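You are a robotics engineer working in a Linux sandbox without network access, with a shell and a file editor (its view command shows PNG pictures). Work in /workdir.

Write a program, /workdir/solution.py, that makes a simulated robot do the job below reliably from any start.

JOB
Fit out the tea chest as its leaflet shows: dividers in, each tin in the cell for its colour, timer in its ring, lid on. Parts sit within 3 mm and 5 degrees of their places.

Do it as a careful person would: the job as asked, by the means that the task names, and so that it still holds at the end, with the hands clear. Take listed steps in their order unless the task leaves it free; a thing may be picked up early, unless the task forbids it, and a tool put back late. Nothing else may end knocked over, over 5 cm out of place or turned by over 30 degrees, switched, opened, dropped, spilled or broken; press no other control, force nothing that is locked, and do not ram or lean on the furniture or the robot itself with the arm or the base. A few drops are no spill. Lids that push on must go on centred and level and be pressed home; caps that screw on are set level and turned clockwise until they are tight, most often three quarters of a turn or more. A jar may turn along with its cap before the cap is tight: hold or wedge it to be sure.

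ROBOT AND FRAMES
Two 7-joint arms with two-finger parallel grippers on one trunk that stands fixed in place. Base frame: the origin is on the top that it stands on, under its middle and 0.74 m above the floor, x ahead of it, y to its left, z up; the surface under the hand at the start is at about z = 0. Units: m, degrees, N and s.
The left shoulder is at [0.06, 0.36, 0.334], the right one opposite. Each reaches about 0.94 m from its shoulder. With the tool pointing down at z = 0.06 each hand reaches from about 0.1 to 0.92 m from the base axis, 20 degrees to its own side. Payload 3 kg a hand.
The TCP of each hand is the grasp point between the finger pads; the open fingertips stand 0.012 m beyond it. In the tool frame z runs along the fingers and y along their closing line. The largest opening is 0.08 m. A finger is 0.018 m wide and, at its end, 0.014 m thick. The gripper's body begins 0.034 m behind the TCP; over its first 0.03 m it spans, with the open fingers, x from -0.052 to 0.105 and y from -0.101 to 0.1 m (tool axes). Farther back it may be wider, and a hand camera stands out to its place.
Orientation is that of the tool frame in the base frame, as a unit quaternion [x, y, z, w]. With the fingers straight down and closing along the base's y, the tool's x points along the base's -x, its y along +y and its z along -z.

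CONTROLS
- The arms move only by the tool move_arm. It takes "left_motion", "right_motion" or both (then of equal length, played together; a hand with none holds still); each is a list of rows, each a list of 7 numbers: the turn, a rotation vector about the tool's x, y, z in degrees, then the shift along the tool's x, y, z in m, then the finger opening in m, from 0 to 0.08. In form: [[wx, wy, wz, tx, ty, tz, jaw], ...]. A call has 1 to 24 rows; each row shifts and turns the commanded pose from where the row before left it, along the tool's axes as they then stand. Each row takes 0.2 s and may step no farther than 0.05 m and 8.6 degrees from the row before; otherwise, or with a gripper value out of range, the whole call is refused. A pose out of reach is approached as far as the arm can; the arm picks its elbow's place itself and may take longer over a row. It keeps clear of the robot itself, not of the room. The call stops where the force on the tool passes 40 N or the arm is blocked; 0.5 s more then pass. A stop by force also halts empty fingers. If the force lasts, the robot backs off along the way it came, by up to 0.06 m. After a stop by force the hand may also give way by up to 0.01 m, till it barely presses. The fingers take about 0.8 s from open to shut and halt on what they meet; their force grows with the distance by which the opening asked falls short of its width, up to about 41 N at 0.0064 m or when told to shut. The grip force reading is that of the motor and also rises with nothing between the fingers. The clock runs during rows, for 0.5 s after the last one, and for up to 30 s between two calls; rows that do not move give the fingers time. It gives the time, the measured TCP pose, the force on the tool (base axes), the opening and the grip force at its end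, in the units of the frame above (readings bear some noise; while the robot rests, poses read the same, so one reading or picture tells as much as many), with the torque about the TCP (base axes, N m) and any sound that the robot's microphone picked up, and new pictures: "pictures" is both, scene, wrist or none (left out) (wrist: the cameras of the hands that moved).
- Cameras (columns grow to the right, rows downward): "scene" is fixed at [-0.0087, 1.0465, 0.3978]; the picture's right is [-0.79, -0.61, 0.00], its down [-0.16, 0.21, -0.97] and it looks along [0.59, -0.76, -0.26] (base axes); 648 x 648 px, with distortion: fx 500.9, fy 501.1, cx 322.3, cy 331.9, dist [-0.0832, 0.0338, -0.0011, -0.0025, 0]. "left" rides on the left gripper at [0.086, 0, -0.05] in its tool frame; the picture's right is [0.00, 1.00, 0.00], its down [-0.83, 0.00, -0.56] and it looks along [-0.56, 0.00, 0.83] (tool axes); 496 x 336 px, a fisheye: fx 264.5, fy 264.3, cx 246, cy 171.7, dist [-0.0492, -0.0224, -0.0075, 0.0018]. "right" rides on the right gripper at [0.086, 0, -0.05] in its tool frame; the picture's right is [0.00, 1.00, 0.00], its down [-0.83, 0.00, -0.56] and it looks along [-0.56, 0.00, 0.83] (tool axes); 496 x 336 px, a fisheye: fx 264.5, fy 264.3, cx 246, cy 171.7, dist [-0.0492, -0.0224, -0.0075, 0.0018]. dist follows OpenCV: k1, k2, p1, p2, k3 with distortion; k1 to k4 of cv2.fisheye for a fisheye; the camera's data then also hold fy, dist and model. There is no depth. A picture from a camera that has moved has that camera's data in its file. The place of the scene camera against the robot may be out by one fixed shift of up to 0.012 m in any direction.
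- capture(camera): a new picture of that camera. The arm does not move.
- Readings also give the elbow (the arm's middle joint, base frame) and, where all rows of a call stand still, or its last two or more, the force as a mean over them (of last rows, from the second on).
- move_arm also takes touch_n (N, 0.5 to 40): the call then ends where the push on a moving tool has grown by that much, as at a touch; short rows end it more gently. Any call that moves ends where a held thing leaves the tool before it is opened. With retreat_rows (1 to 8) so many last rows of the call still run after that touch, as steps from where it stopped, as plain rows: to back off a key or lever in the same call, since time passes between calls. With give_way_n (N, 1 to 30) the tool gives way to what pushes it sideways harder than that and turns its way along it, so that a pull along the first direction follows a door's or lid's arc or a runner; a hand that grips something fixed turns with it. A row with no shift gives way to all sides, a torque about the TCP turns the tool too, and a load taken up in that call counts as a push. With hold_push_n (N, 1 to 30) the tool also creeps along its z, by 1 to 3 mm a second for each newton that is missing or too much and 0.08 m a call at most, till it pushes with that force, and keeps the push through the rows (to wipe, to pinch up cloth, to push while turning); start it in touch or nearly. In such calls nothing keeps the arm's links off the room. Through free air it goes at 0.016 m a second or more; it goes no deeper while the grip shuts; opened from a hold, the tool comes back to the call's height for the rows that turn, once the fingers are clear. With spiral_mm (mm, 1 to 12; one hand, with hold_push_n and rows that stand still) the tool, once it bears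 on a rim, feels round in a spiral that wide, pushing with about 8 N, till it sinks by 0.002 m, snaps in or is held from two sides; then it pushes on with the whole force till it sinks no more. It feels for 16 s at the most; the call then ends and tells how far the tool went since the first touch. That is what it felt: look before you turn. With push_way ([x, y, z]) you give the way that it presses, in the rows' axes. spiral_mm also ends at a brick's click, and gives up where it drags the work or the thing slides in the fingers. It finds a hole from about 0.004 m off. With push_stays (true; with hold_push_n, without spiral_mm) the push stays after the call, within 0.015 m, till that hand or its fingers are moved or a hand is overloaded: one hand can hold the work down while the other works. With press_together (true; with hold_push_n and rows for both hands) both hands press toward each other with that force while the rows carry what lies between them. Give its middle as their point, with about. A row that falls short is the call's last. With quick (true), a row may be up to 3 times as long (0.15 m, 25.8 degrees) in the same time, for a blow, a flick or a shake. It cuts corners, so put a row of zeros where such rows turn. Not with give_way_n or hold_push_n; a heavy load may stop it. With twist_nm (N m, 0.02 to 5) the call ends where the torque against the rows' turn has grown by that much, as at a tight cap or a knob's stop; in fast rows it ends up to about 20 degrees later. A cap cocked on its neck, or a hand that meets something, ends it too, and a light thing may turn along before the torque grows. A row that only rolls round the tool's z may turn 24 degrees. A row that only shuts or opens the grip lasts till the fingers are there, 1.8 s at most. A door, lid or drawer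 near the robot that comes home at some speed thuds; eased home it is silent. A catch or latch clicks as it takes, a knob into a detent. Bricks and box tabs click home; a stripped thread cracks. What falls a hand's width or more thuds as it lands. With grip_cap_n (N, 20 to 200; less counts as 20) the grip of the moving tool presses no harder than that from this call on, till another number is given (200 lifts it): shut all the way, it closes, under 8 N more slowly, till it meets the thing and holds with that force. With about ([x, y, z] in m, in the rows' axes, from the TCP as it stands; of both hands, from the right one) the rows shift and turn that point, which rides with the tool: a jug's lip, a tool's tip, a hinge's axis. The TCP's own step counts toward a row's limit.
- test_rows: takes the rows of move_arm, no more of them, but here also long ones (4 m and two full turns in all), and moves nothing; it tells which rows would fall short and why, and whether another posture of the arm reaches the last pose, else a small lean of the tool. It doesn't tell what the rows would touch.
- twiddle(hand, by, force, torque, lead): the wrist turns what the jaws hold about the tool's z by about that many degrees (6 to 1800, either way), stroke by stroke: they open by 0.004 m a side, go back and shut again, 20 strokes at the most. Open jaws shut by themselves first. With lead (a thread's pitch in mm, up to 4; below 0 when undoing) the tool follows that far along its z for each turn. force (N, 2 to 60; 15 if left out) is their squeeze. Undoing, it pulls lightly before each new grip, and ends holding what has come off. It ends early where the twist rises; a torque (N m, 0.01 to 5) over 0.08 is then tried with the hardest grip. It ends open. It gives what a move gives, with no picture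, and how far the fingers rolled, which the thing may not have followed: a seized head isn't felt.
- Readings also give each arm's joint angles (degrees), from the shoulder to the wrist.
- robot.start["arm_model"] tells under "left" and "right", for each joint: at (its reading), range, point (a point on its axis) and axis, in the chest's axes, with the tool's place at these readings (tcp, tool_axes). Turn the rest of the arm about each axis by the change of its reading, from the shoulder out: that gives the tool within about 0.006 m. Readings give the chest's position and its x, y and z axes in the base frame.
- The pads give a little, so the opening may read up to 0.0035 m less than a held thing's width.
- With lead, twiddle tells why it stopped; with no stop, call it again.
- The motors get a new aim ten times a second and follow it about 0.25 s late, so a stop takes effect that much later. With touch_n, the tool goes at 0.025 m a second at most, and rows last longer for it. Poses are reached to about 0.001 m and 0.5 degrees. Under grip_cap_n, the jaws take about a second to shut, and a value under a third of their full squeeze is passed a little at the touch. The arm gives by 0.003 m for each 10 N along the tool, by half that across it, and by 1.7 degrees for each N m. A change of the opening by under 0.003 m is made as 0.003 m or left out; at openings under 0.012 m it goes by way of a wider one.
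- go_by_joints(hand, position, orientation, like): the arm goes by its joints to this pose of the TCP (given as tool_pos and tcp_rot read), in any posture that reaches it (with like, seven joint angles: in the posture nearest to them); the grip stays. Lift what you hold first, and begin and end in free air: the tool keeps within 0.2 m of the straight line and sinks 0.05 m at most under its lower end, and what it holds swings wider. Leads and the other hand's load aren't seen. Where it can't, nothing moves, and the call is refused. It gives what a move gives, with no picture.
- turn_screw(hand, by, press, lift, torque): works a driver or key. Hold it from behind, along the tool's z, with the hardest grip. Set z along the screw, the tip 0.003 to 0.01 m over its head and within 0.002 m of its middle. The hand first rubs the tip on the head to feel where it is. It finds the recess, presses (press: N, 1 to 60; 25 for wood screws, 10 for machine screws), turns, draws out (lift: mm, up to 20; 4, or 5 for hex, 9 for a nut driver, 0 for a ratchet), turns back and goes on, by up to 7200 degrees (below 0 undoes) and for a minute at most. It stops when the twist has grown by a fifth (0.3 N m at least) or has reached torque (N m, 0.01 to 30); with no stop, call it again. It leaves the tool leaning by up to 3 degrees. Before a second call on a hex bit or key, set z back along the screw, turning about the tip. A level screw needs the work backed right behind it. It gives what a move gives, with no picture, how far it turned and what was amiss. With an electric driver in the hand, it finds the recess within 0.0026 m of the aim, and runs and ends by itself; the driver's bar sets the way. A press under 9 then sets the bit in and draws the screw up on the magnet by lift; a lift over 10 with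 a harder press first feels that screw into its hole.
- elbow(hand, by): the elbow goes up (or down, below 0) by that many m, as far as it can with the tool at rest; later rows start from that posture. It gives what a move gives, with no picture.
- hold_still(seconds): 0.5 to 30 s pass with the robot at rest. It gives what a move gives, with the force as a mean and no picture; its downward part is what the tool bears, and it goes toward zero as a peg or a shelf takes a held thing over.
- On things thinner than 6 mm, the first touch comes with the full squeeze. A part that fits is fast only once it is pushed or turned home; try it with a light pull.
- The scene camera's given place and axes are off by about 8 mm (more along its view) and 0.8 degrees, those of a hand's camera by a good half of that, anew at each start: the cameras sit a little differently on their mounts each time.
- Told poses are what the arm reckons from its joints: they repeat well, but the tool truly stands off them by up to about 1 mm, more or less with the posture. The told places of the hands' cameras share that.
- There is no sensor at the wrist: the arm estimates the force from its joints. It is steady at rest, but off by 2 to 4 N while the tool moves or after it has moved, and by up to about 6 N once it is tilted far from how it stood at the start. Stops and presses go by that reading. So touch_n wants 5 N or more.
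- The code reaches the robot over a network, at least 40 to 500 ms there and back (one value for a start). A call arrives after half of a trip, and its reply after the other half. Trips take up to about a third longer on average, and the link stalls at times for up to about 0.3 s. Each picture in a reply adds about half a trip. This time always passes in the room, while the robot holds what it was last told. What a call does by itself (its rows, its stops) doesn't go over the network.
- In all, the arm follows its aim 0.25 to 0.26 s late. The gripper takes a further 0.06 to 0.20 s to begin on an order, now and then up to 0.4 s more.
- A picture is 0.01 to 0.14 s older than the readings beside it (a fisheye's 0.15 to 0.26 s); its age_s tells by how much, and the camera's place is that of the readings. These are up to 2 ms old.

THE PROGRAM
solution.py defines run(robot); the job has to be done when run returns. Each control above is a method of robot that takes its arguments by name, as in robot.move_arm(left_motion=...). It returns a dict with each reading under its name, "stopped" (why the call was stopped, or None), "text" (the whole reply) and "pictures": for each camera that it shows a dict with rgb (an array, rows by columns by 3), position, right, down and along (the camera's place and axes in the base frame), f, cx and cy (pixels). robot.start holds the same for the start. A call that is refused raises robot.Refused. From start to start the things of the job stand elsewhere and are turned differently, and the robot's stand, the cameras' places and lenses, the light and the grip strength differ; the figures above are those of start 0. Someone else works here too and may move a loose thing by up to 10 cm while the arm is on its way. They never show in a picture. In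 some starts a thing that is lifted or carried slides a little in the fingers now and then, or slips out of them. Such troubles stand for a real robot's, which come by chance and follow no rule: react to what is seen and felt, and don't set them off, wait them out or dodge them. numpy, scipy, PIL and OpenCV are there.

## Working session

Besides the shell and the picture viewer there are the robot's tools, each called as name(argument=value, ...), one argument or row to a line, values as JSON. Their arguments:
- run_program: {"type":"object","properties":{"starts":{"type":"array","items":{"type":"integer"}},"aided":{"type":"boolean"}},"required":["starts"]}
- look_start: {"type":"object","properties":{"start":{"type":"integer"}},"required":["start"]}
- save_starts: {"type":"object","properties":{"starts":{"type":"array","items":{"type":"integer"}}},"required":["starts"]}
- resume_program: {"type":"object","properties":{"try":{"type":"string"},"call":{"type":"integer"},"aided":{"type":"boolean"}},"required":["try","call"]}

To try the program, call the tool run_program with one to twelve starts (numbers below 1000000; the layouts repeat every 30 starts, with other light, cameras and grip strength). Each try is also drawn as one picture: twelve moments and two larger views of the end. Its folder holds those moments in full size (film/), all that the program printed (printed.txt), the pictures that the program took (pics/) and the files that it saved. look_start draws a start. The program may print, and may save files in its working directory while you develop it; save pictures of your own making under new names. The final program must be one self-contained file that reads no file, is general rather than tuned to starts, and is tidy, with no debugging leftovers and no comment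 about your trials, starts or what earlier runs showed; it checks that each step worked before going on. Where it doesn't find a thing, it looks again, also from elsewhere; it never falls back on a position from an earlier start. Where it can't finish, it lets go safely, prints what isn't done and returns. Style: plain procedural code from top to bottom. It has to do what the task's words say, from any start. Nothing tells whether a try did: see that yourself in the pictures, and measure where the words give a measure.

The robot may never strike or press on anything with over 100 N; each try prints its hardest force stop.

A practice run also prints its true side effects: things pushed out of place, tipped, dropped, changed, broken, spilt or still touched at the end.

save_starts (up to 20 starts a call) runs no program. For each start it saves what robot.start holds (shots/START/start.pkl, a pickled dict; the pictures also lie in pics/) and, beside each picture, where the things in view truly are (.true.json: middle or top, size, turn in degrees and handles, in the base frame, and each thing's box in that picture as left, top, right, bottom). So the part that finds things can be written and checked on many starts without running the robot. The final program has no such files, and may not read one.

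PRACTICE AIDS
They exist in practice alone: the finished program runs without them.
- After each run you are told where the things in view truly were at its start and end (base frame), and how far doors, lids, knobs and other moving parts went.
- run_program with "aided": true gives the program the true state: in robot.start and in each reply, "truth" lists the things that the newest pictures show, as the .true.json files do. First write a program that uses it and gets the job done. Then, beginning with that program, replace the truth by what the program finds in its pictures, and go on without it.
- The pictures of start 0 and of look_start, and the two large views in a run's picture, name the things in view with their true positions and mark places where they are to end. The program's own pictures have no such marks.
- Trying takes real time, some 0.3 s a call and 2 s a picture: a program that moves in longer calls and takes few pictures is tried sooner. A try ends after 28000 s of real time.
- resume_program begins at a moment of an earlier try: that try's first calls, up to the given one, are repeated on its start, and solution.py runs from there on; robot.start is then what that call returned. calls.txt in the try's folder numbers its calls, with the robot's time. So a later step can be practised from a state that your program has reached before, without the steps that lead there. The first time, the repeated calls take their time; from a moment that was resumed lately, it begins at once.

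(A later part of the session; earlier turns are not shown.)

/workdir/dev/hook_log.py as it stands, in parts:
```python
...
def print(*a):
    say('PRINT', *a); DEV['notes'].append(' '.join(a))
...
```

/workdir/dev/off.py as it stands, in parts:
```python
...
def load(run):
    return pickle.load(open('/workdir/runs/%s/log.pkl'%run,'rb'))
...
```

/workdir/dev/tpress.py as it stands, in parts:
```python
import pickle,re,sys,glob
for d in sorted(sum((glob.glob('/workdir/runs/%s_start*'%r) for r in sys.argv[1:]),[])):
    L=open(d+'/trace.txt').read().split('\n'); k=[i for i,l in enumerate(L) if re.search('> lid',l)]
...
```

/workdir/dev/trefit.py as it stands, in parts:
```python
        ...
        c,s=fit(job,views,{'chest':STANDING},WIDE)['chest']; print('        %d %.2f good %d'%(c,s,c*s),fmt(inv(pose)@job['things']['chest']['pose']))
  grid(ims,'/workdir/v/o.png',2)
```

run_program(
  starts=[104,105,106,107,108,109,110,111,112,113,114,115],
)

```text
start 104: the program ran to its end; ended at 1006 s after 505 calls; force stops 0; side effects: none; picture: runs/032_start104/film.png
truly, at the start (base frame, m): tea chest middle [0.334, 0.048, 0.031], turned -86.0 degrees; short divider middle [0.272, -0.245, 0.029], turned 13.0 degrees; short divider middle [0.321, -0.234, 0.029], turned 13.0 degrees; red tea tin middle [0.415, 0.463, 0.041], turned 48.0 degrees; green tea tin middle [0.318, 0.431, 0.041], turned -83.0 degrees; blue tea tin middle [0.446, 0.324, 0.041], turned -78.0 degrees; yellow tea tin middle [0.234, 0.416, 0.041], turned 134.0 degrees; black tea tin middle [0.367, 0.341, 0.041], turned 171.0 degrees; orange tea tin middle [0.262, 0.285, 0.041], turned -78.0 degrees; sand timer middle [0.323, -0.357, 0.039], turned -77.0 degrees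; tea chest lid middle [0.431, -0.24, 0.034], turned -77.0 degrees; tea chest leaflet middle [0.59, 0.053, 0.133], turned -88.0 degrees; parts tray middle [0.345, 0.365, 0.007], turned -78.0 degrees; parts tray middle [0.358, -0.268, 0.01], turned -77.0 degrees; filter hopper middle [0.93, 0.04, 0.313], turned 40.0 degrees; water filter jug middle [0.946, 0.054, 0.225], turned 40.0 degrees
truly, at the end (base frame, m): tea chest middle [0.335, 0.048, 0.031], turned -86.0 degrees; long divider middle [0.333, 0.072, 0.035], turned -86.0 degrees; red tea tin middle [0.358, 0.135, 0.047], turned -86.0 degrees; green tea tin middle [0.364, 0.075, 0.047], turned -176.0 degrees; yellow tea tin middle [0.298, 0.129, 0.047], turned 4.0 degrees; black tea tin middle [0.303, 0.07, 0.047], turned 94.0 degrees; sand timer middle [0.341, -0.052, 0.045], turned 16.0 degrees; tea chest lid middle [0.334, 0.072, 0.084], turned -86.0 degrees
The chest is fitted out.

start 105: the program ran to its end; ended at 997 s after 491 calls; force stops 1, the hardest at 40 N; side effects: none; picture: runs/032_start105/film.png
truly, at the start (base frame, m): tea chest middle [0.336, 0.002, 0.031], turned -86.0 degrees; long divider middle [0.233, -0.382, 0.029], turned -75.0 degrees; short divider middle [0.271, -0.329, 0.029], turned 15.0 degrees; short divider middle [0.319, -0.316, 0.029], turned 15.0 degrees; red tea tin middle [0.482, 0.388, 0.041], turned 31.0 degrees; green tea tin middle [0.348, 0.373, 0.041], turned -42.0 degrees; blue tea tin middle [0.472, 0.278, 0.041], turned -80.0 degrees; yellow tea tin middle [0.27, 0.339, 0.041], turned -80.0 degrees; black tea tin middle [0.378, 0.285, 0.041], turned -93.0 degrees; orange tea tin middle [0.287, 0.244, 0.041], turned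 -80.0 degrees; sand timer middle [0.323, -0.439, 0.039], turned -76.0 degrees; tea chest lid middle [0.43, -0.321, 0.034], turned -75.0 degrees; tea chest leaflet middle [0.583, -0.025, 0.133], turned -87.0 degrees; parts tray middle [0.372, 0.322, 0.007], turned -80.0 degrees; parts tray middle [0.357, -0.35, 0.01], turned -76.0 degrees; instant coffee jar lid middle [0.92, 0.27, 0.256], turned 180.0 degrees
truly, at the end (base frame, m): tea chest middle [0.336, 0.002, 0.031], turned -86.0 degrees; long divider middle [0.335, 0.025, 0.035], turned 94.0 degrees; red tea tin middle [0.361, 0.088, 0.047], turned -86.0 degrees; green tea tin middle [0.364, 0.027, 0.047], turned -176.0 degrees; yellow tea tin middle [0.301, 0.084, 0.047], turned -176.0 degrees; black tea tin middle [0.306, 0.024, 0.047], turned -176.0 degrees; sand timer middle [0.343, -0.099, 0.045], turned 36.0 degrees; tea chest lid middle [0.334, 0.025, 0.084], turned -86.0 degrees
The chest is fitted out.

start 106: the program ran to its end; ended at 1062 s after 549 calls; force stops 0; side effects: none; picture: runs/032_start106/film.png
truly, at the start (base frame, m): tea chest middle [0.319, 0.049, 0.031], turned -87.0 degrees; long divider middle [0.215, -0.3, 0.029], turned -77.0 degrees; short divider middle [0.254, -0.248, 0.029], turned 13.0 degrees; short divider middle [0.303, -0.237, 0.029], turned 13.0 degrees; red tea tin middle [0.417, 0.483, 0.041], turned 13.0 degrees; green tea tin middle [0.334, 0.398, 0.041], turned -78.0 degrees; blue tea tin middle [0.483, 0.336, 0.041], turned 19.0 degrees; yellow tea tin middle [0.249, 0.385, 0.041], turned 173.0 degrees; black tea tin middle [0.354, 0.305, 0.041], turned -78.0 degrees; orange tea tin middle [0.262, 0.285, 0.041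], turned -78.0 degrees; sand timer middle [0.303, -0.36, 0.039], turned -77.0 degrees; tea chest lid middle [0.413, -0.244, 0.034], turned -77.0 degrees; tea chest leaflet middle [0.575, 0.046, 0.133], turned -89.0 degrees; parts tray middle [0.345, 0.365, 0.007], turned -78.0 degrees; parts tray middle [0.339, -0.271, 0.01], turned -77.0 degrees; filter hopper middle [0.93, 0.04, 0.313], turned 40.0 degrees
truly, at the end (base frame, m): tea chest middle [0.319, 0.049, 0.031], turned -87.0 degrees; long divider middle [0.318, 0.072, 0.035], turned -87.0 degrees; red tea tin middle [0.345, 0.133, 0.047], turned -87.0 degrees; green tea tin middle [0.348, 0.075, 0.047], turned -177.0 degrees; yellow tea tin middle [0.285, 0.131, 0.047], turned 92.0 degrees; black tea tin middle [0.288, 0.071, 0.047], turned -177.0 degrees; sand timer middle [0.324, -0.051, 0.045], turned 16.0 degrees; tea chest lid middle [0.318, 0.073, 0.084], turned -87.0 degrees
long divider: the long divider slipped out of the fingers
The chest is fitted out.

start 107: the program ran to its end; ended at 1064 s after 548 calls; force stops 0; side effects: none; picture: runs/032_start107/film.png
truly, at the start (base frame, m): tea chest middle [0.326, 0.098, 0.031], turned -97.0 degrees; long divider middle [0.227, -0.282, 0.029], turned -75.0 degrees; short divider middle [0.265, -0.229, 0.029], turned 15.0 degrees; short divider middle [0.314, -0.217, 0.029], turned 15.0 degrees; red tea tin middle [0.403, 0.538, 0.045], turned 85.0 degrees; green tea tin middle [0.314, 0.499, 0.041], turned 79.0 degrees; blue tea tin middle [0.436, 0.466, 0.041], turned 22.0 degrees; yellow tea tin middle [0.232, 0.438, 0.041], turned -79.0 degrees; black tea tin middle [0.342, 0.363, 0.041], turned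 -79.0 degrees; orange tea tin middle [0.25, 0.344, 0.041], turned -78.0 degrees; sand timer middle [0.394, -0.355, 0.039], turned -155.0 degrees; tea chest lid middle [0.424, -0.221, 0.034], turned -75.0 degrees; tea chest leaflet middle [0.577, 0.075, 0.133], turned -87.0 degrees; parts tray middle [0.334, 0.423, 0.007], turned -79.0 degrees; filter hopper middle [0.93, 0.09, 0.313], turned 40.0 degrees; filter jug lid middle [0.93, 0.09, 0.393], turned 40.0 degrees
truly, at the end (base frame, m): tea chest middle [0.327, 0.098, 0.031], turned -97.0 degrees; long divider middle [0.329, 0.121, 0.035], turned -97.0 degrees; short divider middle [0.333, 0.151, 0.035], turned 83.0 degrees; red tea tin middle [0.366, 0.177, 0.047], turned -97.0 degrees; green tea tin middle [0.36, 0.118, 0.047], turned -6.0 degrees; yellow tea tin middle [0.307, 0.185, 0.047], turned 173.0 degrees; black tea tin middle [0.299, 0.125, 0.047], turned 173.0 degrees; sand timer middle [0.315, -0.002, 0.045], turned -56.0 degrees; tea chest lid middle [0.329, 0.121, 0.084], turned -97.0 degrees
black tin: the black tin slipped out of the fingers
The chest is fitted out.

start 108: the program ran to its end; ended at 1032 s after 550 calls; force stops 0; side effects: none; picture: runs/032_start108/film.png
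truly, at the start (base frame, m): tea chest middle [0.348, -0.058, 0.031], turned -95.0 degrees; long divider middle [0.218, -0.401, 0.029], turned -78.0 degrees; short divider middle [0.258, -0.35, 0.029], turned 12.0 degrees; short divider middle [0.306, -0.339, 0.029], turned 12.0 degrees; red tea tin middle [0.421, 0.367, 0.041], turned 7.0 degrees; green tea tin middle [0.328, 0.305, 0.041], turned 66.0 degrees; blue tea tin middle [0.476, 0.276, 0.041], turned -112.0 degrees; yellow tea tin middle [0.253, 0.287, 0.041], turned -79.0 degrees; black tea tin middle [0.364, 0.211, 0.041], turned -79.0 degrees; orange tea tin middle [0.272, 0.193, 0.041], turned -79.0 degrees; sand timer middle [0.325, -0.494, 0.039], turned -124.0 degrees; tea chest lid middle [0.417, -0.348, 0.034], turned -78.0 degrees; tea chest leaflet middle [0.581, -0.059, 0.133], turned -90.0 degrees; instant coffee jar lid middle [0.92, 0.22, 0.256], turned 180.0 degrees; instant coffee jar middle [0.92, 0.22, 0.19], turned 180.0 degrees; frappe glass middle [0.93, 0.39, 0.208], turned 38.0 degrees
truly, at the end (base frame, m): tea chest middle [0.348, -0.058, 0.031], turned -95.0 degrees; long divider middle [0.35, -0.035, 0.035], turned 85.0 degrees; short divider middle [0.353, -0.005, 0.035], turned 85.0 degrees; red tea tin middle [0.384, 0.022, 0.047], turned -95.0 degrees; green tea tin middle [0.38, -0.037, 0.047], turned -5.0 degrees; yellow tea tin middle [0.325, 0.028, 0.047], turned 175.0 degrees; black tea tin middle [0.32, -0.032, 0.047], turned 175.0 degrees; sand timer middle [0.339, -0.158, 0.045], turned -39.0 degrees; tea chest lid middle [0.35, -0.035, 0.084], turned -95.0 degrees
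long divider: the long divider did not go down
The chest is fitted out.

start 109: the program ran to its end; ended at 1127 s after 608 calls; force stops 0; side effects: none; picture: runs/032_start109/film.png
truly, at the start (base frame, m): tea chest middle [0.295, 0.05, 0.031], turned -90.0 degrees; long divider middle [0.223, -0.342, 0.029], turned -74.0 degrees; short divider middle [0.26, -0.288, 0.029], turned 16.0 degrees; short divider middle [0.308, -0.274, 0.029], turned 16.0 degrees; red tea tin middle [0.422, 0.481, 0.041], turned -158.0 degrees; green tea tin middle [0.331, 0.41, 0.041], turned -93.0 degrees; blue tea tin middle [0.464, 0.358, 0.041], turned -11.0 degrees; yellow tea tin middle [0.225, 0.402, 0.041], turned 26.0 degrees; black tea tin middle [0.354, 0.305, 0.041], turned -78.0 degrees; orange tea tin middle [0.262, 0.285, 0.041], turned -78.0 degrees; sand timer middle [0.407, -0.403, 0.039], turned 20.0 degrees; tea chest lid middle [0.418, -0.274, 0.034], turned -74.0 degrees; tea chest leaflet middle [0.562, 0.026, 0.133], turned -86.0 degrees; parts tray middle [0.345, 0.365, 0.007], turned -78.0 degrees; instant coffee jar lid middle [0.92, 0.32, 0.256], turned 180.0 degrees; instant coffee jar middle [0.92, 0.32, 0.19], turned 180.0 degrees
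truly, at the end (base frame, m): tea chest middle [0.295, 0.05, 0.031], turned -90.0 degrees; long divider middle [0.296, 0.074, 0.035], turned 90.0 degrees; short divider middle [0.295, 0.104, 0.035], turned 90.0 degrees; red tea tin middle [0.325, 0.135, 0.047], turned 90.0 degrees; green tea tin middle [0.326, 0.075, 0.047], turned -180.0 degrees; yellow tea tin middle [0.265, 0.135, 0.047], turned -90.0 degrees; black tea tin middle [0.265, 0.074, 0.047], turned 180.0 degrees; sand timer middle [0.296, -0.05, 0.045], turned 105.0 degrees; tea chest lid middle [0.295, 0.073, 0.084], turned -90.0 degrees
long divider: the long divider slipped out of the fingers
blue tin: the blue tin slipped out of the fingers
blue tin: the blue tin is not where it was
yellow tin: the yellow tin did not get down to the chest
The chest is fitted out.

start 110: the program ran to its end; ended at 981 s after 518 calls; force stops 0; side effects: none; picture: runs/032_start110/film.png
truly, at the start (base frame, m): tea chest middle [0.295, 0.15, 0.031], turned -90.0 degrees; long divider middle [0.216, -0.2, 0.029], turned -80.0 degrees; short divider middle [0.257, -0.149, 0.029], turned 10.0 degrees; short divider middle [0.306, -0.14, 0.029], turned 10.0 degrees; red tea tin middle [0.419, 0.581, 0.046], turned -118.0 degrees; green tea tin middle [0.329, 0.563, 0.041], turned -79.0 degrees; blue tea tin middle [0.446, 0.424, 0.041], turned -78.0 degrees; yellow tea tin middle [0.242, 0.479, 0.041], turned -78.0 degrees; black tea tin middle [0.354, 0.405, 0.041], turned -78.0 degrees; orange tea tin middle [0.262, 0.385, 0.041], turned -78.0 degrees; sand timer middle [0.302, -0.263, 0.039], turned -80.0 degrees; tea chest lid middle [0.416, -0.153, 0.034], turned -80.0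 degrees; tea chest leaflet middle [0.59, 0.132, 0.133], turned -91.0 degrees; parts tray middle [0.345, 0.465, 0.007], turned -78.0 degrees; filter hopper middle [0.93, 0.14, 0.313], turned 40.0 degrees; parts tray middle [0.341, -0.177, 0.01], turned -80.0 degrees
truly, at the end (base frame, m): tea chest middle [0.295, 0.15, 0.031], turned -90.0 degrees; long divider middle [0.295, 0.174, 0.035], turned -90.0 degrees; red tea tin middle [0.324, 0.235, 0.047], turned -180.0 degrees; green tea tin middle [0.325, 0.174, 0.047], turned -180.0 degrees; yellow tea tin middle [0.266, 0.235, 0.047], turned -180.0 degrees; black tea tin middle [0.265, 0.174, 0.047], turned -180.0 degrees; sand timer middle [0.296, 0.05, 0.045], turned 25.0 degrees; tea chest lid middle [0.295, 0.174, 0.084], turned -90.0 degrees
The chest is fitted out.

start 111: the program ran to its end; ended at 1219 s after 616 calls; force stops 0; side effects: none; picture: runs/032_start111/film.png
truly, at the start (base frame, m): tea chest middle [0.368, 0.057, 0.031], turned -96.0 degrees; long divider middle [0.216, -0.344, 0.029], turned -78.0 degrees; short divider middle [0.256, -0.292, 0.029], turned 12.0 degrees; short divider middle [0.305, -0.281, 0.029], turned 12.0 degrees; red tea tin middle [0.419, 0.462, 0.041], turned 12.0 degrees; green tea tin middle [0.349, 0.404, 0.041], turned -81.0 degrees; blue tea tin middle [0.468, 0.328, 0.041], turned 18.0 degrees; yellow tea tin middle [0.234, 0.395, 0.041], turned 177.0 degrees; black tea tin middle [0.395, 0.28, 0.041], turned 101.0 degrees; orange tea tin middle [0.271, 0.294, 0.041], turned -81.0 degrees; sand timer middle [0.305, -0.404, 0.039], turned -78.0 degrees; tea chest lid middle [0.415, -0.29, 0.034], turned -78.0 degrees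; tea chest leaflet middle [0.579, 0.0, 0.133], turned -89.0 degrees; parts tray middle [0.358, 0.37, 0.007], turned -81.0 degrees; filter hopper middle [0.93, 0.04, 0.313], turned 40.0 degrees; filter jug lid middle [0.93, 0.04, 0.393], turned 40.0 degrees
truly, at the end (base frame, m): tea chest middle [0.37, 0.057, 0.031], turned -97.0 degrees; long divider middle [0.372, 0.081, 0.035], turned 83.0 degrees; short divider middle [0.376, 0.111, 0.035], turned 83.0 degrees; red tea tin middle [0.41, 0.138, 0.047], turned -97.0 degrees; green tea tin middle [0.402, 0.077, 0.047], turned 174.0 degrees; yellow tea tin middle [0.35, 0.144, 0.047], turned 83.0 degrees; black tea tin middle [0.343, 0.084, 0.047], turned -6.0 degrees; sand timer middle [0.358, -0.042, 0.045], turned 21.0 degrees; tea chest lid middle [0.372, 0.08, 0.084], turned -97.0 degrees
first short divider: the lid is not where it was
first short divider: the first short divider is not where it was
green tin: the green tin slipped out of the fingers
blue tin: the blue tin slipped out of the fingers
The chest is fitted out.

start 112: the program ran to its end; ended at 1083 s after 626 calls; force stops 0; side effects: none; picture: runs/032_start112/film.png
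truly, at the start (base frame, m): tea chest middle [0.371, -0.053, 0.031], turned -84.0 degrees; long divider middle [0.221, -0.416, 0.029], turned -78.0 degrees; short divider middle [0.262, -0.365, 0.029], turned 12.0 degrees; short divider middle [0.311, -0.355, 0.029], turned 12.0 degrees; red tea tin middle [0.482, 0.335, 0.041], turned -72.0 degrees; green tea tin middle [0.337, 0.338, 0.041], turned -6.0 degrees; blue tea tin middle [0.5, 0.222, 0.041], turned -22.0 degrees; yellow tea tin middle [0.256, 0.294, 0.041], turned 127.0 degrees; black tea tin middle [0.399, 0.265, 0.041], turned -162.0 degrees; orange tea tin middle [0.284, 0.186, 0.041], turned -82.0 degrees; sand timer middle [0.309, -0.478, 0.039], turned -78.0 degrees; tea chest lid middle [0.421, -0.365, 0.034], turned -78.0 degrees; tea chest leaflet middle [0.589, -0.077, 0.133], turned -90.0 degrees; parts tray middle [0.373, 0.26, 0.007], turned -82.0 degrees; parts tray middle [0.347, -0.39, 0.01], turned -78.0 degrees; instant coffee jar lid middle [0.92, 0.22, 0.256], turned 180.0 degrees
truly, at the end (base frame, m): tea chest middle [0.371, -0.053, 0.031], turned -84.0 degrees; long divider middle [0.368, -0.029, 0.035], turned 96.0 degrees; short divider middle [0.365, 0.001, 0.035], turned 96.0 degrees; red tea tin middle [0.392, 0.035, 0.047], turned -174.0 degrees; green tea tin middle [0.399, -0.026, 0.047], turned -84.0 degrees; yellow tea tin middle [0.332, 0.028, 0.047], turned 95.0 degrees; black tea tin middle [0.338, -0.031, 0.047], turned 96.0 degrees; sand timer middle [0.38, -0.152, 0.045], turned 17.0 degrees; tea chest lid middle [0.368, -0.03, 0.084], turned -84.0 degrees
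first short divider: the first short divider is not where it was
The chest is fitted out.

start 113: the program ran to its end; ended at 1110 s after 503 calls; force stops 0; side effects: none; picture: runs/032_start113/film.png
truly, at the start (base frame, m): tea chest middle [0.341, -0.058, 0.031], turned -95.0 degrees; long divider middle [0.22, -0.391, 0.029], turned -78.0 degrees; short divider middle [0.26, -0.34, 0.029], turned 12.0 degrees; short divider middle [0.309, -0.329, 0.029], turned 12.0 degrees; red tea tin middle [0.432, 0.376, 0.041], turned -89.0 degrees; green tea tin middle [0.325, 0.362, 0.041], turned 22.0 degrees; blue tea tin middle [0.422, 0.248, 0.041], turned -158.0 degrees; yellow tea tin middle [0.22, 0.312, 0.041], turned -126.0 degrees; black tea tin middle [0.348, 0.206, 0.041], turned -78.0 degrees; orange tea tin middle [0.262, 0.185, 0.041], turned -78.0 degrees; sand timer middle [0.476, -0.493, 0.035], turned 154.0 degrees; tea chest lid middle [0.419, -0.339, 0.034], turned -78.0 degrees; tea chest leaflet middle [0.585, -0.05, 0.133], turned -90.0 degrees; filter hopper middle [0.93, -0.06, 0.313], turned 40.0 degrees; filter jug lid middle [0.93, -0.06, 0.393], turned 40.0 degrees; instant coffee jar lid middle [0.92, 0.22, 0.256], turned 180.0 degrees
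truly, at the end (base frame, m): tea chest middle [0.341, -0.058, 0.031], turned -95.0 degrees; long divider middle [0.344, -0.034, 0.035], turned 85.0 degrees; red tea tin middle [0.379, 0.022, 0.047], turned 175.0 degrees; green tea tin middle [0.373, -0.037, 0.047], turned -96.0 degrees; yellow tea tin middle [0.32, 0.027, 0.047], turned 84.0 degrees; black tea tin middle [0.313, -0.031, 0.047], turned -96.0 degrees; sand timer middle [0.332, -0.158, 0.045], turned -126.0 degrees; tea chest lid middle [0.343, -0.035, 0.084], turned -95.0 degrees
The chest is fitted out.

start 114: the program ran to its end; ended at 1013 s after 502 calls; force stops 0; side effects: none; picture: runs/032_start114/film.png
truly, at the start (base frame, m): tea chest middle [0.295, 0.0, 0.031], turned -90.0 degrees; long divider middle [0.22, -0.341, 0.029], turned -78.0 degrees; short divider middle [0.309, -0.279, 0.029], turned 12.0 degrees; red tea tin middle [0.425, 0.378, 0.041], turned 159.0 degrees; green tea tin middle [0.341, 0.351, 0.041], turned 96.0 degrees; blue tea tin middle [0.47, 0.29, 0.041], turned -149.0 degrees; yellow tea tin middle [0.246, 0.357, 0.041], turned 113.0 degrees; black tea tin middle [0.354, 0.255, 0.041], turned -78.0 degrees; orange tea tin middle [0.262, 0.235, 0.041], turned -78.0 degrees; sand timer middle [0.391, -0.423, 0.039], turned 58.0 degrees; tea chest lid middle [0.419, -0.289, 0.034], turned -78.0 degrees; tea chest leaflet middle [0.585, 0.0, 0.133], turned -90.0 degrees; filter hopper middle [0.93, -0.01, 0.313], turned 40.0 degrees; parts tray middle [0.345, 0.315, 0.007], turned -78.0 degrees; filter jug lid middle [0.93, -0.01, 0.393], turned 40.0 degrees; water filter jug middle [0.946, 0.004, 0.225], turned 40.0 degrees
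truly, at the end (base frame, m): tea chest middle [0.295, 0.0, 0.031], turned -90.0 degrees; long divider middle [0.296, 0.024, 0.035], turned 90.0 degrees; red tea tin middle [0.325, 0.084, 0.047], turned 90.0 degrees; green tea tin middle [0.325, 0.024, 0.047], turned 0.0 degrees; yellow tea tin middle [0.266, 0.083, 0.047], turned 0.0 degrees; black tea tin middle [0.265, 0.024, 0.047], turned -180.0 degrees; sand timer middle [0.295, -0.1, 0.045], turned 148.0 degrees; tea chest lid middle [0.296, 0.023, 0.084], turned -90.0 degrees
The chest is fitted out.

start 115: the program ran to its end; ended at 1231 s after 631 calls; force stops 0; side effects: none; picture: runs/032_start115/film.png
truly, at the start (base frame, m): tea chest middle [0.317, 0.05, 0.031], turned -87.0 degrees; long divider middle [0.184, -0.328, 0.029], turned -78.0 degrees; short divider middle [0.224, -0.277, 0.029], turned 12.0 degrees; short divider middle [0.273, -0.266, 0.029], turned 12.0 degrees; red tea tin middle [0.428, 0.49, 0.041], turned 141.0 degrees; green tea tin middle [0.299, 0.495, 0.041], turned -118.0 degrees; blue tea tin middle [0.429, 0.363, 0.041], turned -80.0 degrees; yellow tea tin middle [0.208, 0.391, 0.041], turned -58.0 degrees; black tea tin middle [0.336, 0.347, 0.041], turned -80.0 degrees; orange tea tin middle [0.244, 0.331, 0.041], turned -80.0 degrees; sand timer middle [0.272, -0.389, 0.039], turned -78.0 degrees; tea chest lid middle [0.383, -0.275, 0.034], turned -78.0 degrees; tea chest leaflet middle [0.548, 0.014, 0.133], turned -90.0 degrees; filter hopper middle [0.88, 0.04, 0.313], turned 40.0 degrees; water filter jug middle [0.896, 0.054, 0.225], turned 40.0 degrees; parts tray middle [0.33, 0.408, 0.007], turned -80.0 degrees
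truly, at the end (base frame, m): tea chest middle [0.317, 0.05, 0.031], turned -87.0 degrees; long divider middle [0.316, 0.074, 0.035], turned -87.0 degrees; short divider middle [0.314, 0.104, 0.035], turned 93.0 degrees; red tea tin middle [0.342, 0.135, 0.047], turned 3.0 degrees; green tea tin middle [0.346, 0.076, 0.047], turned -177.0 degrees; yellow tea tin middle [0.281, 0.133, 0.047], turned 93.0 degrees; black tea tin middle [0.285, 0.071, 0.047], turned -177.0 degrees; sand timer middle [0.323, -0.05, 0.045], turned 16.0 degrees; tea chest lid middle [0.315, 0.073, 0.084], turned -87.0 degrees
blue tin: the blue tin is not where it was
yellow tin: the yellow tin did not get down to the chest
yellow tin: there is no way to a free place for the yellow tin
The chest is fitted out.
```

```bash
cd /workdir && ls runs/032_start105 runs/032_start105/film; ls runs/032_start105/pics | tail -14 | tr '\n' ' '; echo; grep -v -E "s (capture|test_rows|move_arm|go_by_joints)$" runs/032_start105/calls.txt | head; cat runs/032_start115/printed.txt | head -20
cat > dev/meas.py <<'P'
import numpy as np, sys
# start: chest x y yaw | then name x y z yaw
seat={'long':(0,0,35,180),'short':(-30.1,0,35,180),'short2':(30.1,0,35,180),'red':(-60.2,30.1,47,90),'green':(0,30.1,47,90),'blue':(60.2,30.1,47,90),'yellow':(-60.2,-30.1,47,90),'black':(0,-30.1,47,90),'orange':(60.2,-30.1,47,90),'timer':(124.1,0,45,0),'lid':(0,0,84,180)}
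for line in sys.stdin:
    if not line.strip(): continue
    head,*parts=line.split(';'); s,x,y,a=head.split(); a=float(a); c=np.array([float(x),float(y)]); R=np.array([[np.cos(np.radians(a)),-np.sin(np.radians(a))],[np.sin(np.radians(a)),np.cos(np.radians(a))]])
    worst=(0,''); wa=0
    for p in parts:
        n,x,y,z,t=p.split(); q=R.T@(np.array([float(x),float(y)])-c)+(23.5,0); S=seat[n]
        d=np.linalg.norm([q[0]-S[0],q[1]-S[1],float(z)-S[2]]); worst=max(worst,(d,n))
        if S[3]: wa=max(wa,abs((float(t)-a-(90 if 'short' in n else 0)+S[3]/2)%S[3]-S[3]/2))
    print(s,'worst %.1f mm (%s), %.0f deg'%(*worst,wa))
P
python dev/meas.py <<'E'
104 335 48 -86;long 333 72 35 -86;red 358 135 47 -86;green 364 75 47 -176;yellow 298 129 47 4;black 303 70 47 94;timer 341 -52 45 0;lid 334 72 84 -86
105 336 2 -86;long 335 25 35 94;red 361 88 47 -86;green 364 27 47 -176;yellow 301 84 47 -176;black 306 24 47 -176;timer 343 -99 45 0;lid 334 25 84 -86
106 319 49 -87;long 318 72 35 -87;red 345 133 47 -87;green 348 75 47 -177;yellow 285 131 47 92;black 288 71 47 -177;timer 324 -51 45 0;lid 318 73 84 -87
107 327 98 -97;long 329 121 35 -97;short 333 151 35 -7;red 366 177 47 -97;green 360 118 47 -6;yellow 307 185 47 173;black 299 125 47 173;timer 315 -2 45 0;lid 329 121 84 -97
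108 348 -58 -95;long 350 -35 35 85;short 353 -5 35 -5;red 384 22 47 -95;green 380 -37 47 -5;yellow 325 28 47 175;black 320 -32 47 175;timer 339 -158 45 0;lid 350 -35 84 -95
109 295 50 -90;long 296 74 35 90;short 295 104 35 0;red 325 135 47 90;green 326 75 47 -180;yellow 265 135 47 -90;black 265 74 47 180;timer 296 -50 45 0;lid 295 73 84 -90
110 295 150 -90;long 295 174 35 -90;red 324 235 47 -180;green 325 174 47 -180;yellow 266 235 47 -180;black 265 174 47 -180;timer 296 50 45 0;lid 295 174 84 -90
111 370 57 -97;long 372 81 35 83;short 376 111 35 -7;red 410 138 47 -97;green 402 77 47 174;yellow 350 144 47 83;black 343 84 47 -6;timer 358 -42 45 0;lid 372 80 84 -97
112 371 -53 -84;long 368 -29 35 96;short 365 1 35 6;red 392 35 47 -174;green 399 -26 47 -84;yellow 332 28 47 95;black 338 -31 47 96;timer 380 -152 45 0;lid 368 -30 84 -84
113 341 -58 -95;long 344 -34 35 85;red 379 22 47 175;green 373 -37 47 -96;yellow 320 27 47 84;black 313 -31 47 -96;timer 332 -158 45 0;lid 343 -35 84 -95
114 295 0 -90;long 296 24 35 90;red 325 84 47 90;green 325 24 47 0;yellow 266 83 47 0;black 265 24 47 -180;timer 295 -100 45 0;lid 296 23 84 -90
115 317 50 -87;long 316 74 35 -87;short 314 104 35 3;red 342 135 47 3;green 346 76 47 -177;yellow 281 133 47 93;black 285 71 47 -177;timer 323 -50 45 0;lid 315 73 84 -87
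E
```

```text
runs/032_start105:
calls.txt
film
film.png
pics
printed.txt
solution.py

runs/032_start105/film:
00_0s.png
01_37s.png
02_78s.png
03_108s.png
04_163s.png
05_229s.png
06_327s.png
07_460s.png
08_639s.png
09_749s.png
10_882s.png
11_997s.png
500_right.json 500_right.png 502_right.json 502_right.png 509_right.json 509_right.png 513_left.json 513_left.png 534_right.json 534_right.png 537_right.json 537_right.png 541_right.json 541_right.png 
blue tin: the blue tin is not where it was
yellow tin: the yellow tin did not get down to the chest
yellow tin: there is no way to a free place for the yellow tin
The chest is fitted out.
104 worst 1.8 mm (red), 0 deg
105 worst 1.8 mm (black), 0 deg
106 worst 1.2 mm (red), 1 deg
107 worst 1.2 mm (red), 1 deg
108 worst 1.5 mm (red), 0 deg
109 worst 1.7 mm (green), 0 deg
110 worst 1.7 mm (yellow), 0 deg
111 worst 1.6 mm (red), 1 deg
112 worst 1.9 mm (black), 1 deg
113 worst 2.0 mm (yellow), 1 deg
114 worst 1.3 mm (yellow), 0 deg
115 worst 1.8 mm (yellow), 0 deg
```

```bash
cd /workdir && cat > dev/mont.py <<'P'
import cv2,glob,sys,numpy as np
ims=[]
for d in sorted(glob.glob('/workdir/runs/%s_start*'%sys.argv[1])):
    fs=sorted(glob.glob(d+'/pics/*.png'),key=lambda f:int(f.split('/')[-1].split('_')[0])); best=None
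    for f in fs[-16:-3]:
        im=cv2.imread(f)
        if im.shape[0]!=336: continue
        c=im[40:300,110:390].astype(float)+5; b,g,r=c[...,0],c[...,1],c[...,2]
        s=min((b>1.6*r).sum(),((g>1.4*r)&(g>1.4*b)).sum())
        if s>250 and (c.mean(2)>200).mean()<0.2: best=(f,im)
    f,im=best or (fs[-8],cv2.imread(fs[-8]))
    im=cv2.resize(np.ascontiguousarray(im[::-1,::-1][50:300,110:390]),None,fx=1.3,fy=1.3,interpolation=cv2.INTER_CUBIC)
    cv2.putText(im,d.split('start')[1]+' '+f.split('/')[-1][:-4],(4,16),0,0.55,(0,255,255),2); ims.append(im)
while len(ims)%4: ims.append(ims[0]*0)
cv2.imwrite('/workdir/v/o.png',np.vstack([np.hstack(ims[i:i+4]) for i in range(0,len(ims),4)]))
P
python dev/mont.py 032
```

```text
(no output)
```

View /workdir/v/o.png

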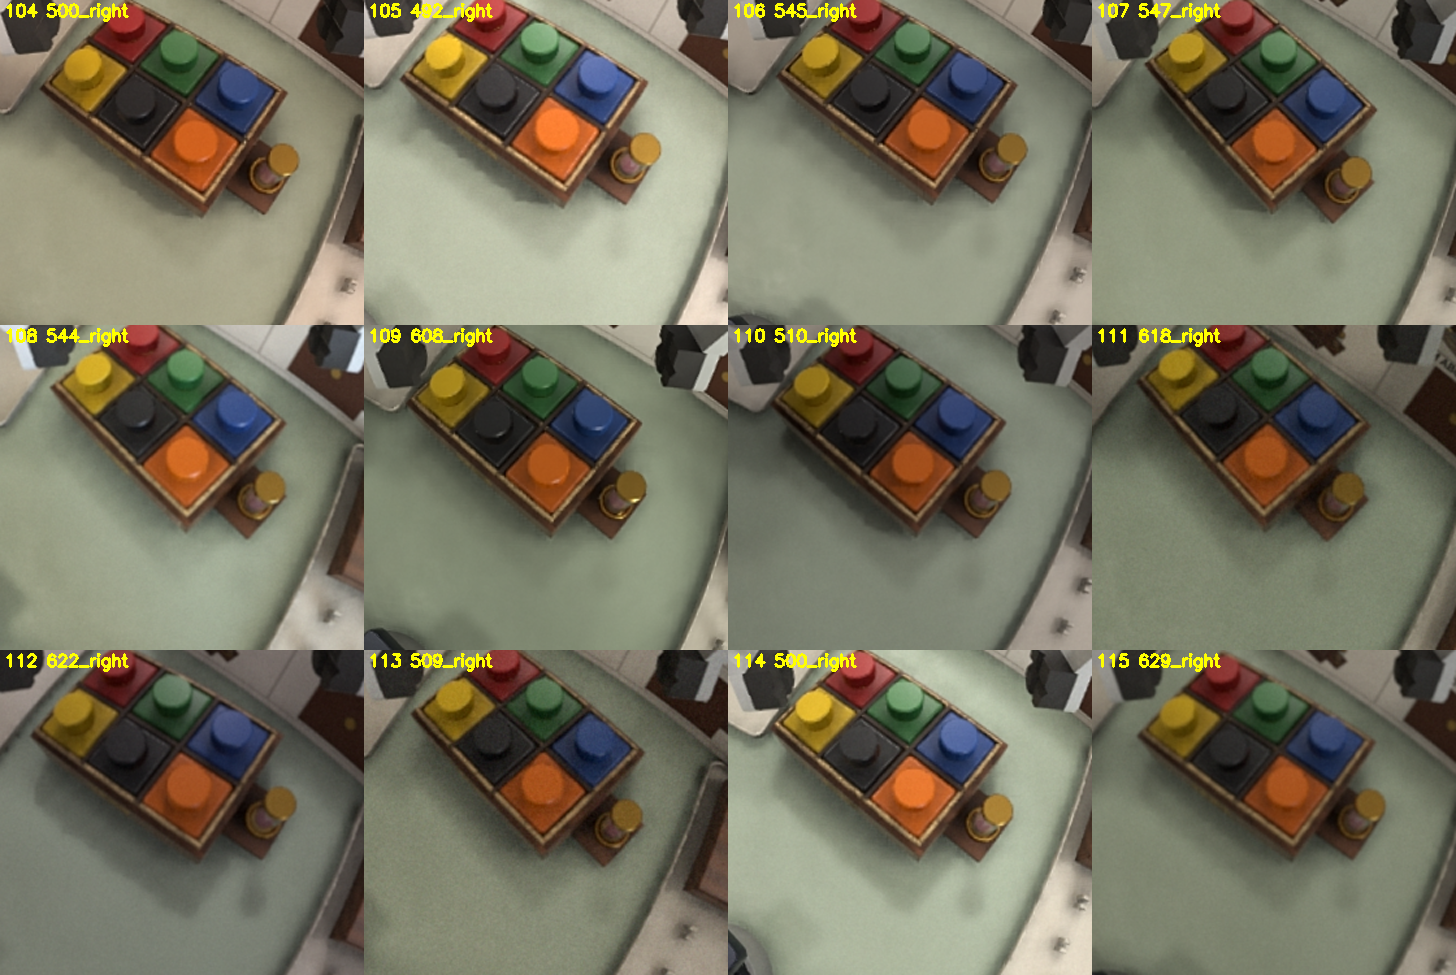

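```bash
cd /workdir && for f in runs/02[4-9]_*/trace.txt runs/03[01]_*/trace.txt; do awk -v f=$f '/ > /{s=$0} / - /{p=$NF} /passed its limit/{print substr(f,6,12), substr(s,7,22), p} /did not get down to the chest/{print substr(f,6,12), substr(s,7,22), "NOTDOWN", substr(prev2,1,150)} {prev2=prev; prev=$0}' $f; done; python - <<'P'
import json,glob,numpy as np
for s,lo,hi in ((109,380,470),(115,340,470)):
    print('--',s)
    for f in sorted(glob.glob('/workdir/runs/032_start%d/pics/*.json'%s)):
        n=int(f.split('/')[-1].split('_')[0])
        if lo<=n<=hi: j=json.load(open(f)); print(f.split('/')[-1][:-5],np.round(j['position'],2),end='; ')
    print()
P
```

```text
024_start66/ timer 3 t=1256 real 21 pick_up
024_start66/  timer 6 t=1423 real 2 pick_up
024_start66/  timer 11 t=1734 real  pick_up
024_start69/ lid 1 t=1489 real 2582 lower
024_start72/ timer 8 t=1599 real 28 pick_up
025_start66/ timer 1 t=1126 real 17 pick_up
028_start94/ timer 8 t=2161 real 40 NOTDOWN 728  REFIT [728] timer 0.73 d(-0.4 -2.1 -5.1 | -0.3 0.9 -5.6)
028_start99/ lid 1 t=1282 real 2119 lower
030_start92/ first short divider 0  pick_up
-- 109
383_left [0.2  0.13 0.34]; 392_left [0.39 0.37 0.2 ]; 394_left [0.39 0.37 0.16]; 401_left [0.33 0.52 0.36]; 404_left [0.58 0.36 0.4 ]; 407_left [0.33 0.2  0.36]; 414_left [0.39 0.38 0.2 ]; 417_left [0.33 0.52 0.36]; 421_left [0.57 0.36 0.4 ]; 424_left [0.33 0.2  0.36]; 431_left [0.33 0.38 0.2 ]; 433_left [0.33 0.39 0.16]; 440_left [0.3  0.09 0.24]; 445_left [0.3  0.09 0.21]; 452_left [0.2  0.12 0.34]; 468_left [0.2  0.4  0.23]; 470_left [0.2 0.4 0.2]; 
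-- 115
346_left [0.22 0.13 0.33]; 355_left [0.36 0.35 0.2 ]; 358_left [0.29 0.52 0.36]; 361_left [0.54 0.36 0.4 ]; 364_left [0.3  0.2  0.36]; 372_left [0.35 0.44 0.2 ]; 374_left [0.34 0.44 0.17]; 382_left [0.35 0.09 0.24]; 386_left [0.35 0.09 0.21]; 396_left [0.22 0.13 0.34]; 405_left [0.19 0.38 0.23]; 407_left [0.19 0.38 0.2 ]; 416_left [0.31 0.13 0.27]; 432_left [0.31 0.13 0.27]; 
```

```bash
cd /workdir && python - <<'P'
import json,glob,numpy as np
for s,lo,hi in ((115,405,520),(109,468,520)):
    P=[(int(f.split('/')[-1].split('_')[0]),f) for f in sorted(glob.glob('/workdir/runs/032_start%d/pics/*.json'%s))]
    L=[l.split() for l in open('/workdir/runs/032_start%d/calls.txt'%s) if l[0].isdigit()]
    caps=[l for l in L if l[3]=='capture']; P=[p for p in P if p[0]>0]
    m={c[0]:p for c,p in zip(caps,P)}; first=[int(c) for c,p in m.items() if p[0]>=lo][0]; last=[int(c) for c,p in m.items() if p[0]<=hi][-1]
    print('--',s,len(caps),len(P)); out=[]
    for l in L:
        if first<=int(l[0])<=last:
            if l[3]=='capture': p=m[l[0]]; out.append('\n%s %s PIC %s %s'%(l[0],l[1],p[1].split('/')[-1][:-5],np.round(json.load(open(p[1]))['position'],3)))
            elif l[3]=='test_rows': out.append('t')
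            else: out.append('%s@%s:%s'%(l[3][0].upper(),l[0],l[1]))
    print(' '.join(out))
P
```

```text
-- 115 88 88

358 765.0 PIC 405_left [0.189 0.378 0.232] M@359:767.9 
360 768.2 PIC 407_left [0.187 0.378 0.198] M@361:771.0 M@362:772.8 M@363:774.9 t t M@366:781.3 M@367:787.8 
368 788.2 PIC 416_left [0.309 0.132 0.266] t t t t t t t t t t t t t t t 
384 794.2 PIC 432_left [0.309 0.132 0.266] G@385:798.7 t t t t t t t t t t t t t t t t t t t t t t t t t t t t t t t t t M@419:811.2 t M@421:817.8 M@422:819.0 G@423:821.9 
424 822.2 PIC 472_left [0.497 0.435 0.39 ] t t t t t M@430:830.5 M@431:832.7 
432 833.0 PIC 481_left [0.155 0.031 0.208] M@433:837.3 M@434:839.2 M@435:841.4 t M@437:848.1 M@438:850.8 G@439:852.5 G@440:855.8 t t t M@444:863.0 M@445:865.4 
446 865.7 PIC 495_left [0.082 0.05  0.198] M@447:868.8 
448 869.1 PIC 498_left [0.079 0.049 0.16 ] M@449:871.9 M@450:873.5 M@451:875.5 t t M@454:880.7 
455 881.0 PIC 505_left [0.279 0.208 0.237] t M@457:884.1 M@458:886.6 
459 886.9 PIC 509_left [0.279 0.208 0.209] M@460:889.2 M@461:895.0 M@462:896.6 M@463:898.6 t M@465:902.8 
466 903.1 PIC 516_left [0.22  0.126 0.336]
-- 109 93 93

421 784.2 PIC 468_left [0.197 0.396 0.234] M@422:787.1 
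423 787.3 PIC 470_left [0.198 0.396 0.198] M@424:789.8 M@425:791.4 M@426:793.4 t t M@429:799.4 M@430:801.0 
431 801.1 PIC 479_left [0.26  0.111 0.267] t t t t t t t t t t t M@443:809.1 M@444:811.8 
445 811.9 PIC 493_left [0.269 0.159 0.269] t M@447:817.3 M@448:819.6 
449 819.7 PIC 497_left [0.267 0.149 0.244] M@450:821.7 M@451:823.1 M@452:824.6 M@453:826.1 M@454:827.5 M@455:829.0 M@456:830.5 M@457:835.0 M@458:836.4 M@459:838.3 t M@461:843.2 
462 843.3 PIC 511_left [0.197 0.126 0.336] t M@464:850.1 M@465:851.8 t t t M@469:858.2 
470 858.4 PIC 519_left [0.276 0.29  0.202]
```

```bash
cd /workdir && python - <<'P'
for s in (104,105,110,113,114):
    L=[l.split() for l in open('/workdir/runs/032_start%d/calls.txt'%s) if l[0].isdigit()]
    out=[]
    for a,b in zip(L,L[1:]):
        if b[3]!='test_rows': out.append('%s%s:%.1f'%(b[3][0],b[0] if s==105 else '',float(b[1])-float(a[1])))
    print(s,' '.join(out[-27:-8]))
P
head -3 runs/032_start105/calls.txt; tail -2 runs/032_start105/calls.txt
```

```text
104 m:2.1 m:2.3 m:1.7 m:1.5 m:1.5 m:1.5 m:1.5 m:1.6 m:1.5 m:1.5 m:1.5 m:1.5 m:5.5 m:3.0 m:1.5 m:3.1 m:2.0 m:1.9 m:3.1
105 g458:4.1 m460:6.1 c461:0.2 m463:5.3 g464:3.2 m466:2.2 m467:2.3 m468:1.7 m469:1.5 m470:1.6 m471:1.5 m472:1.3 m473:5.5 m474:3.0 m475:1.5 m476:3.1 m477:2.5 m478:1.9 m480:3.1
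110 m:2.0 m:2.3 m:1.6 m:1.5 m:1.4 m:1.5 m:1.5 m:1.5 m:1.5 m:1.5 m:1.4 m:1.3 m:5.4 m:2.9 m:1.4 m:2.9 m:1.9 m:1.8 m:3.0
113 m:2.1 m:5.3 c:0.4 g:3.7 m:5.7 c:0.4 m:5.7 g:3.4 m:2.3 m:2.5 m:1.9 m:1.4 m:5.7 m:3.1 m:1.8 m:2.9 m:1.6 m:2.1 m:3.3
114 m:5.3 g:3.4 m:2.1 m:2.4 m:1.7 m:1.5 m:1.5 m:1.5 m:1.5 m:1.5 m:1.5 m:1.4 m:5.5 m:2.9 m:1.5 m:2.9 m:2.1 m:1.9 m:3.1
1 2.2 s move_arm
2 2.5 s test_rows
3 7.5 s move_arm
490 996.0 s move_arm
491 997.3 s move_arm
```

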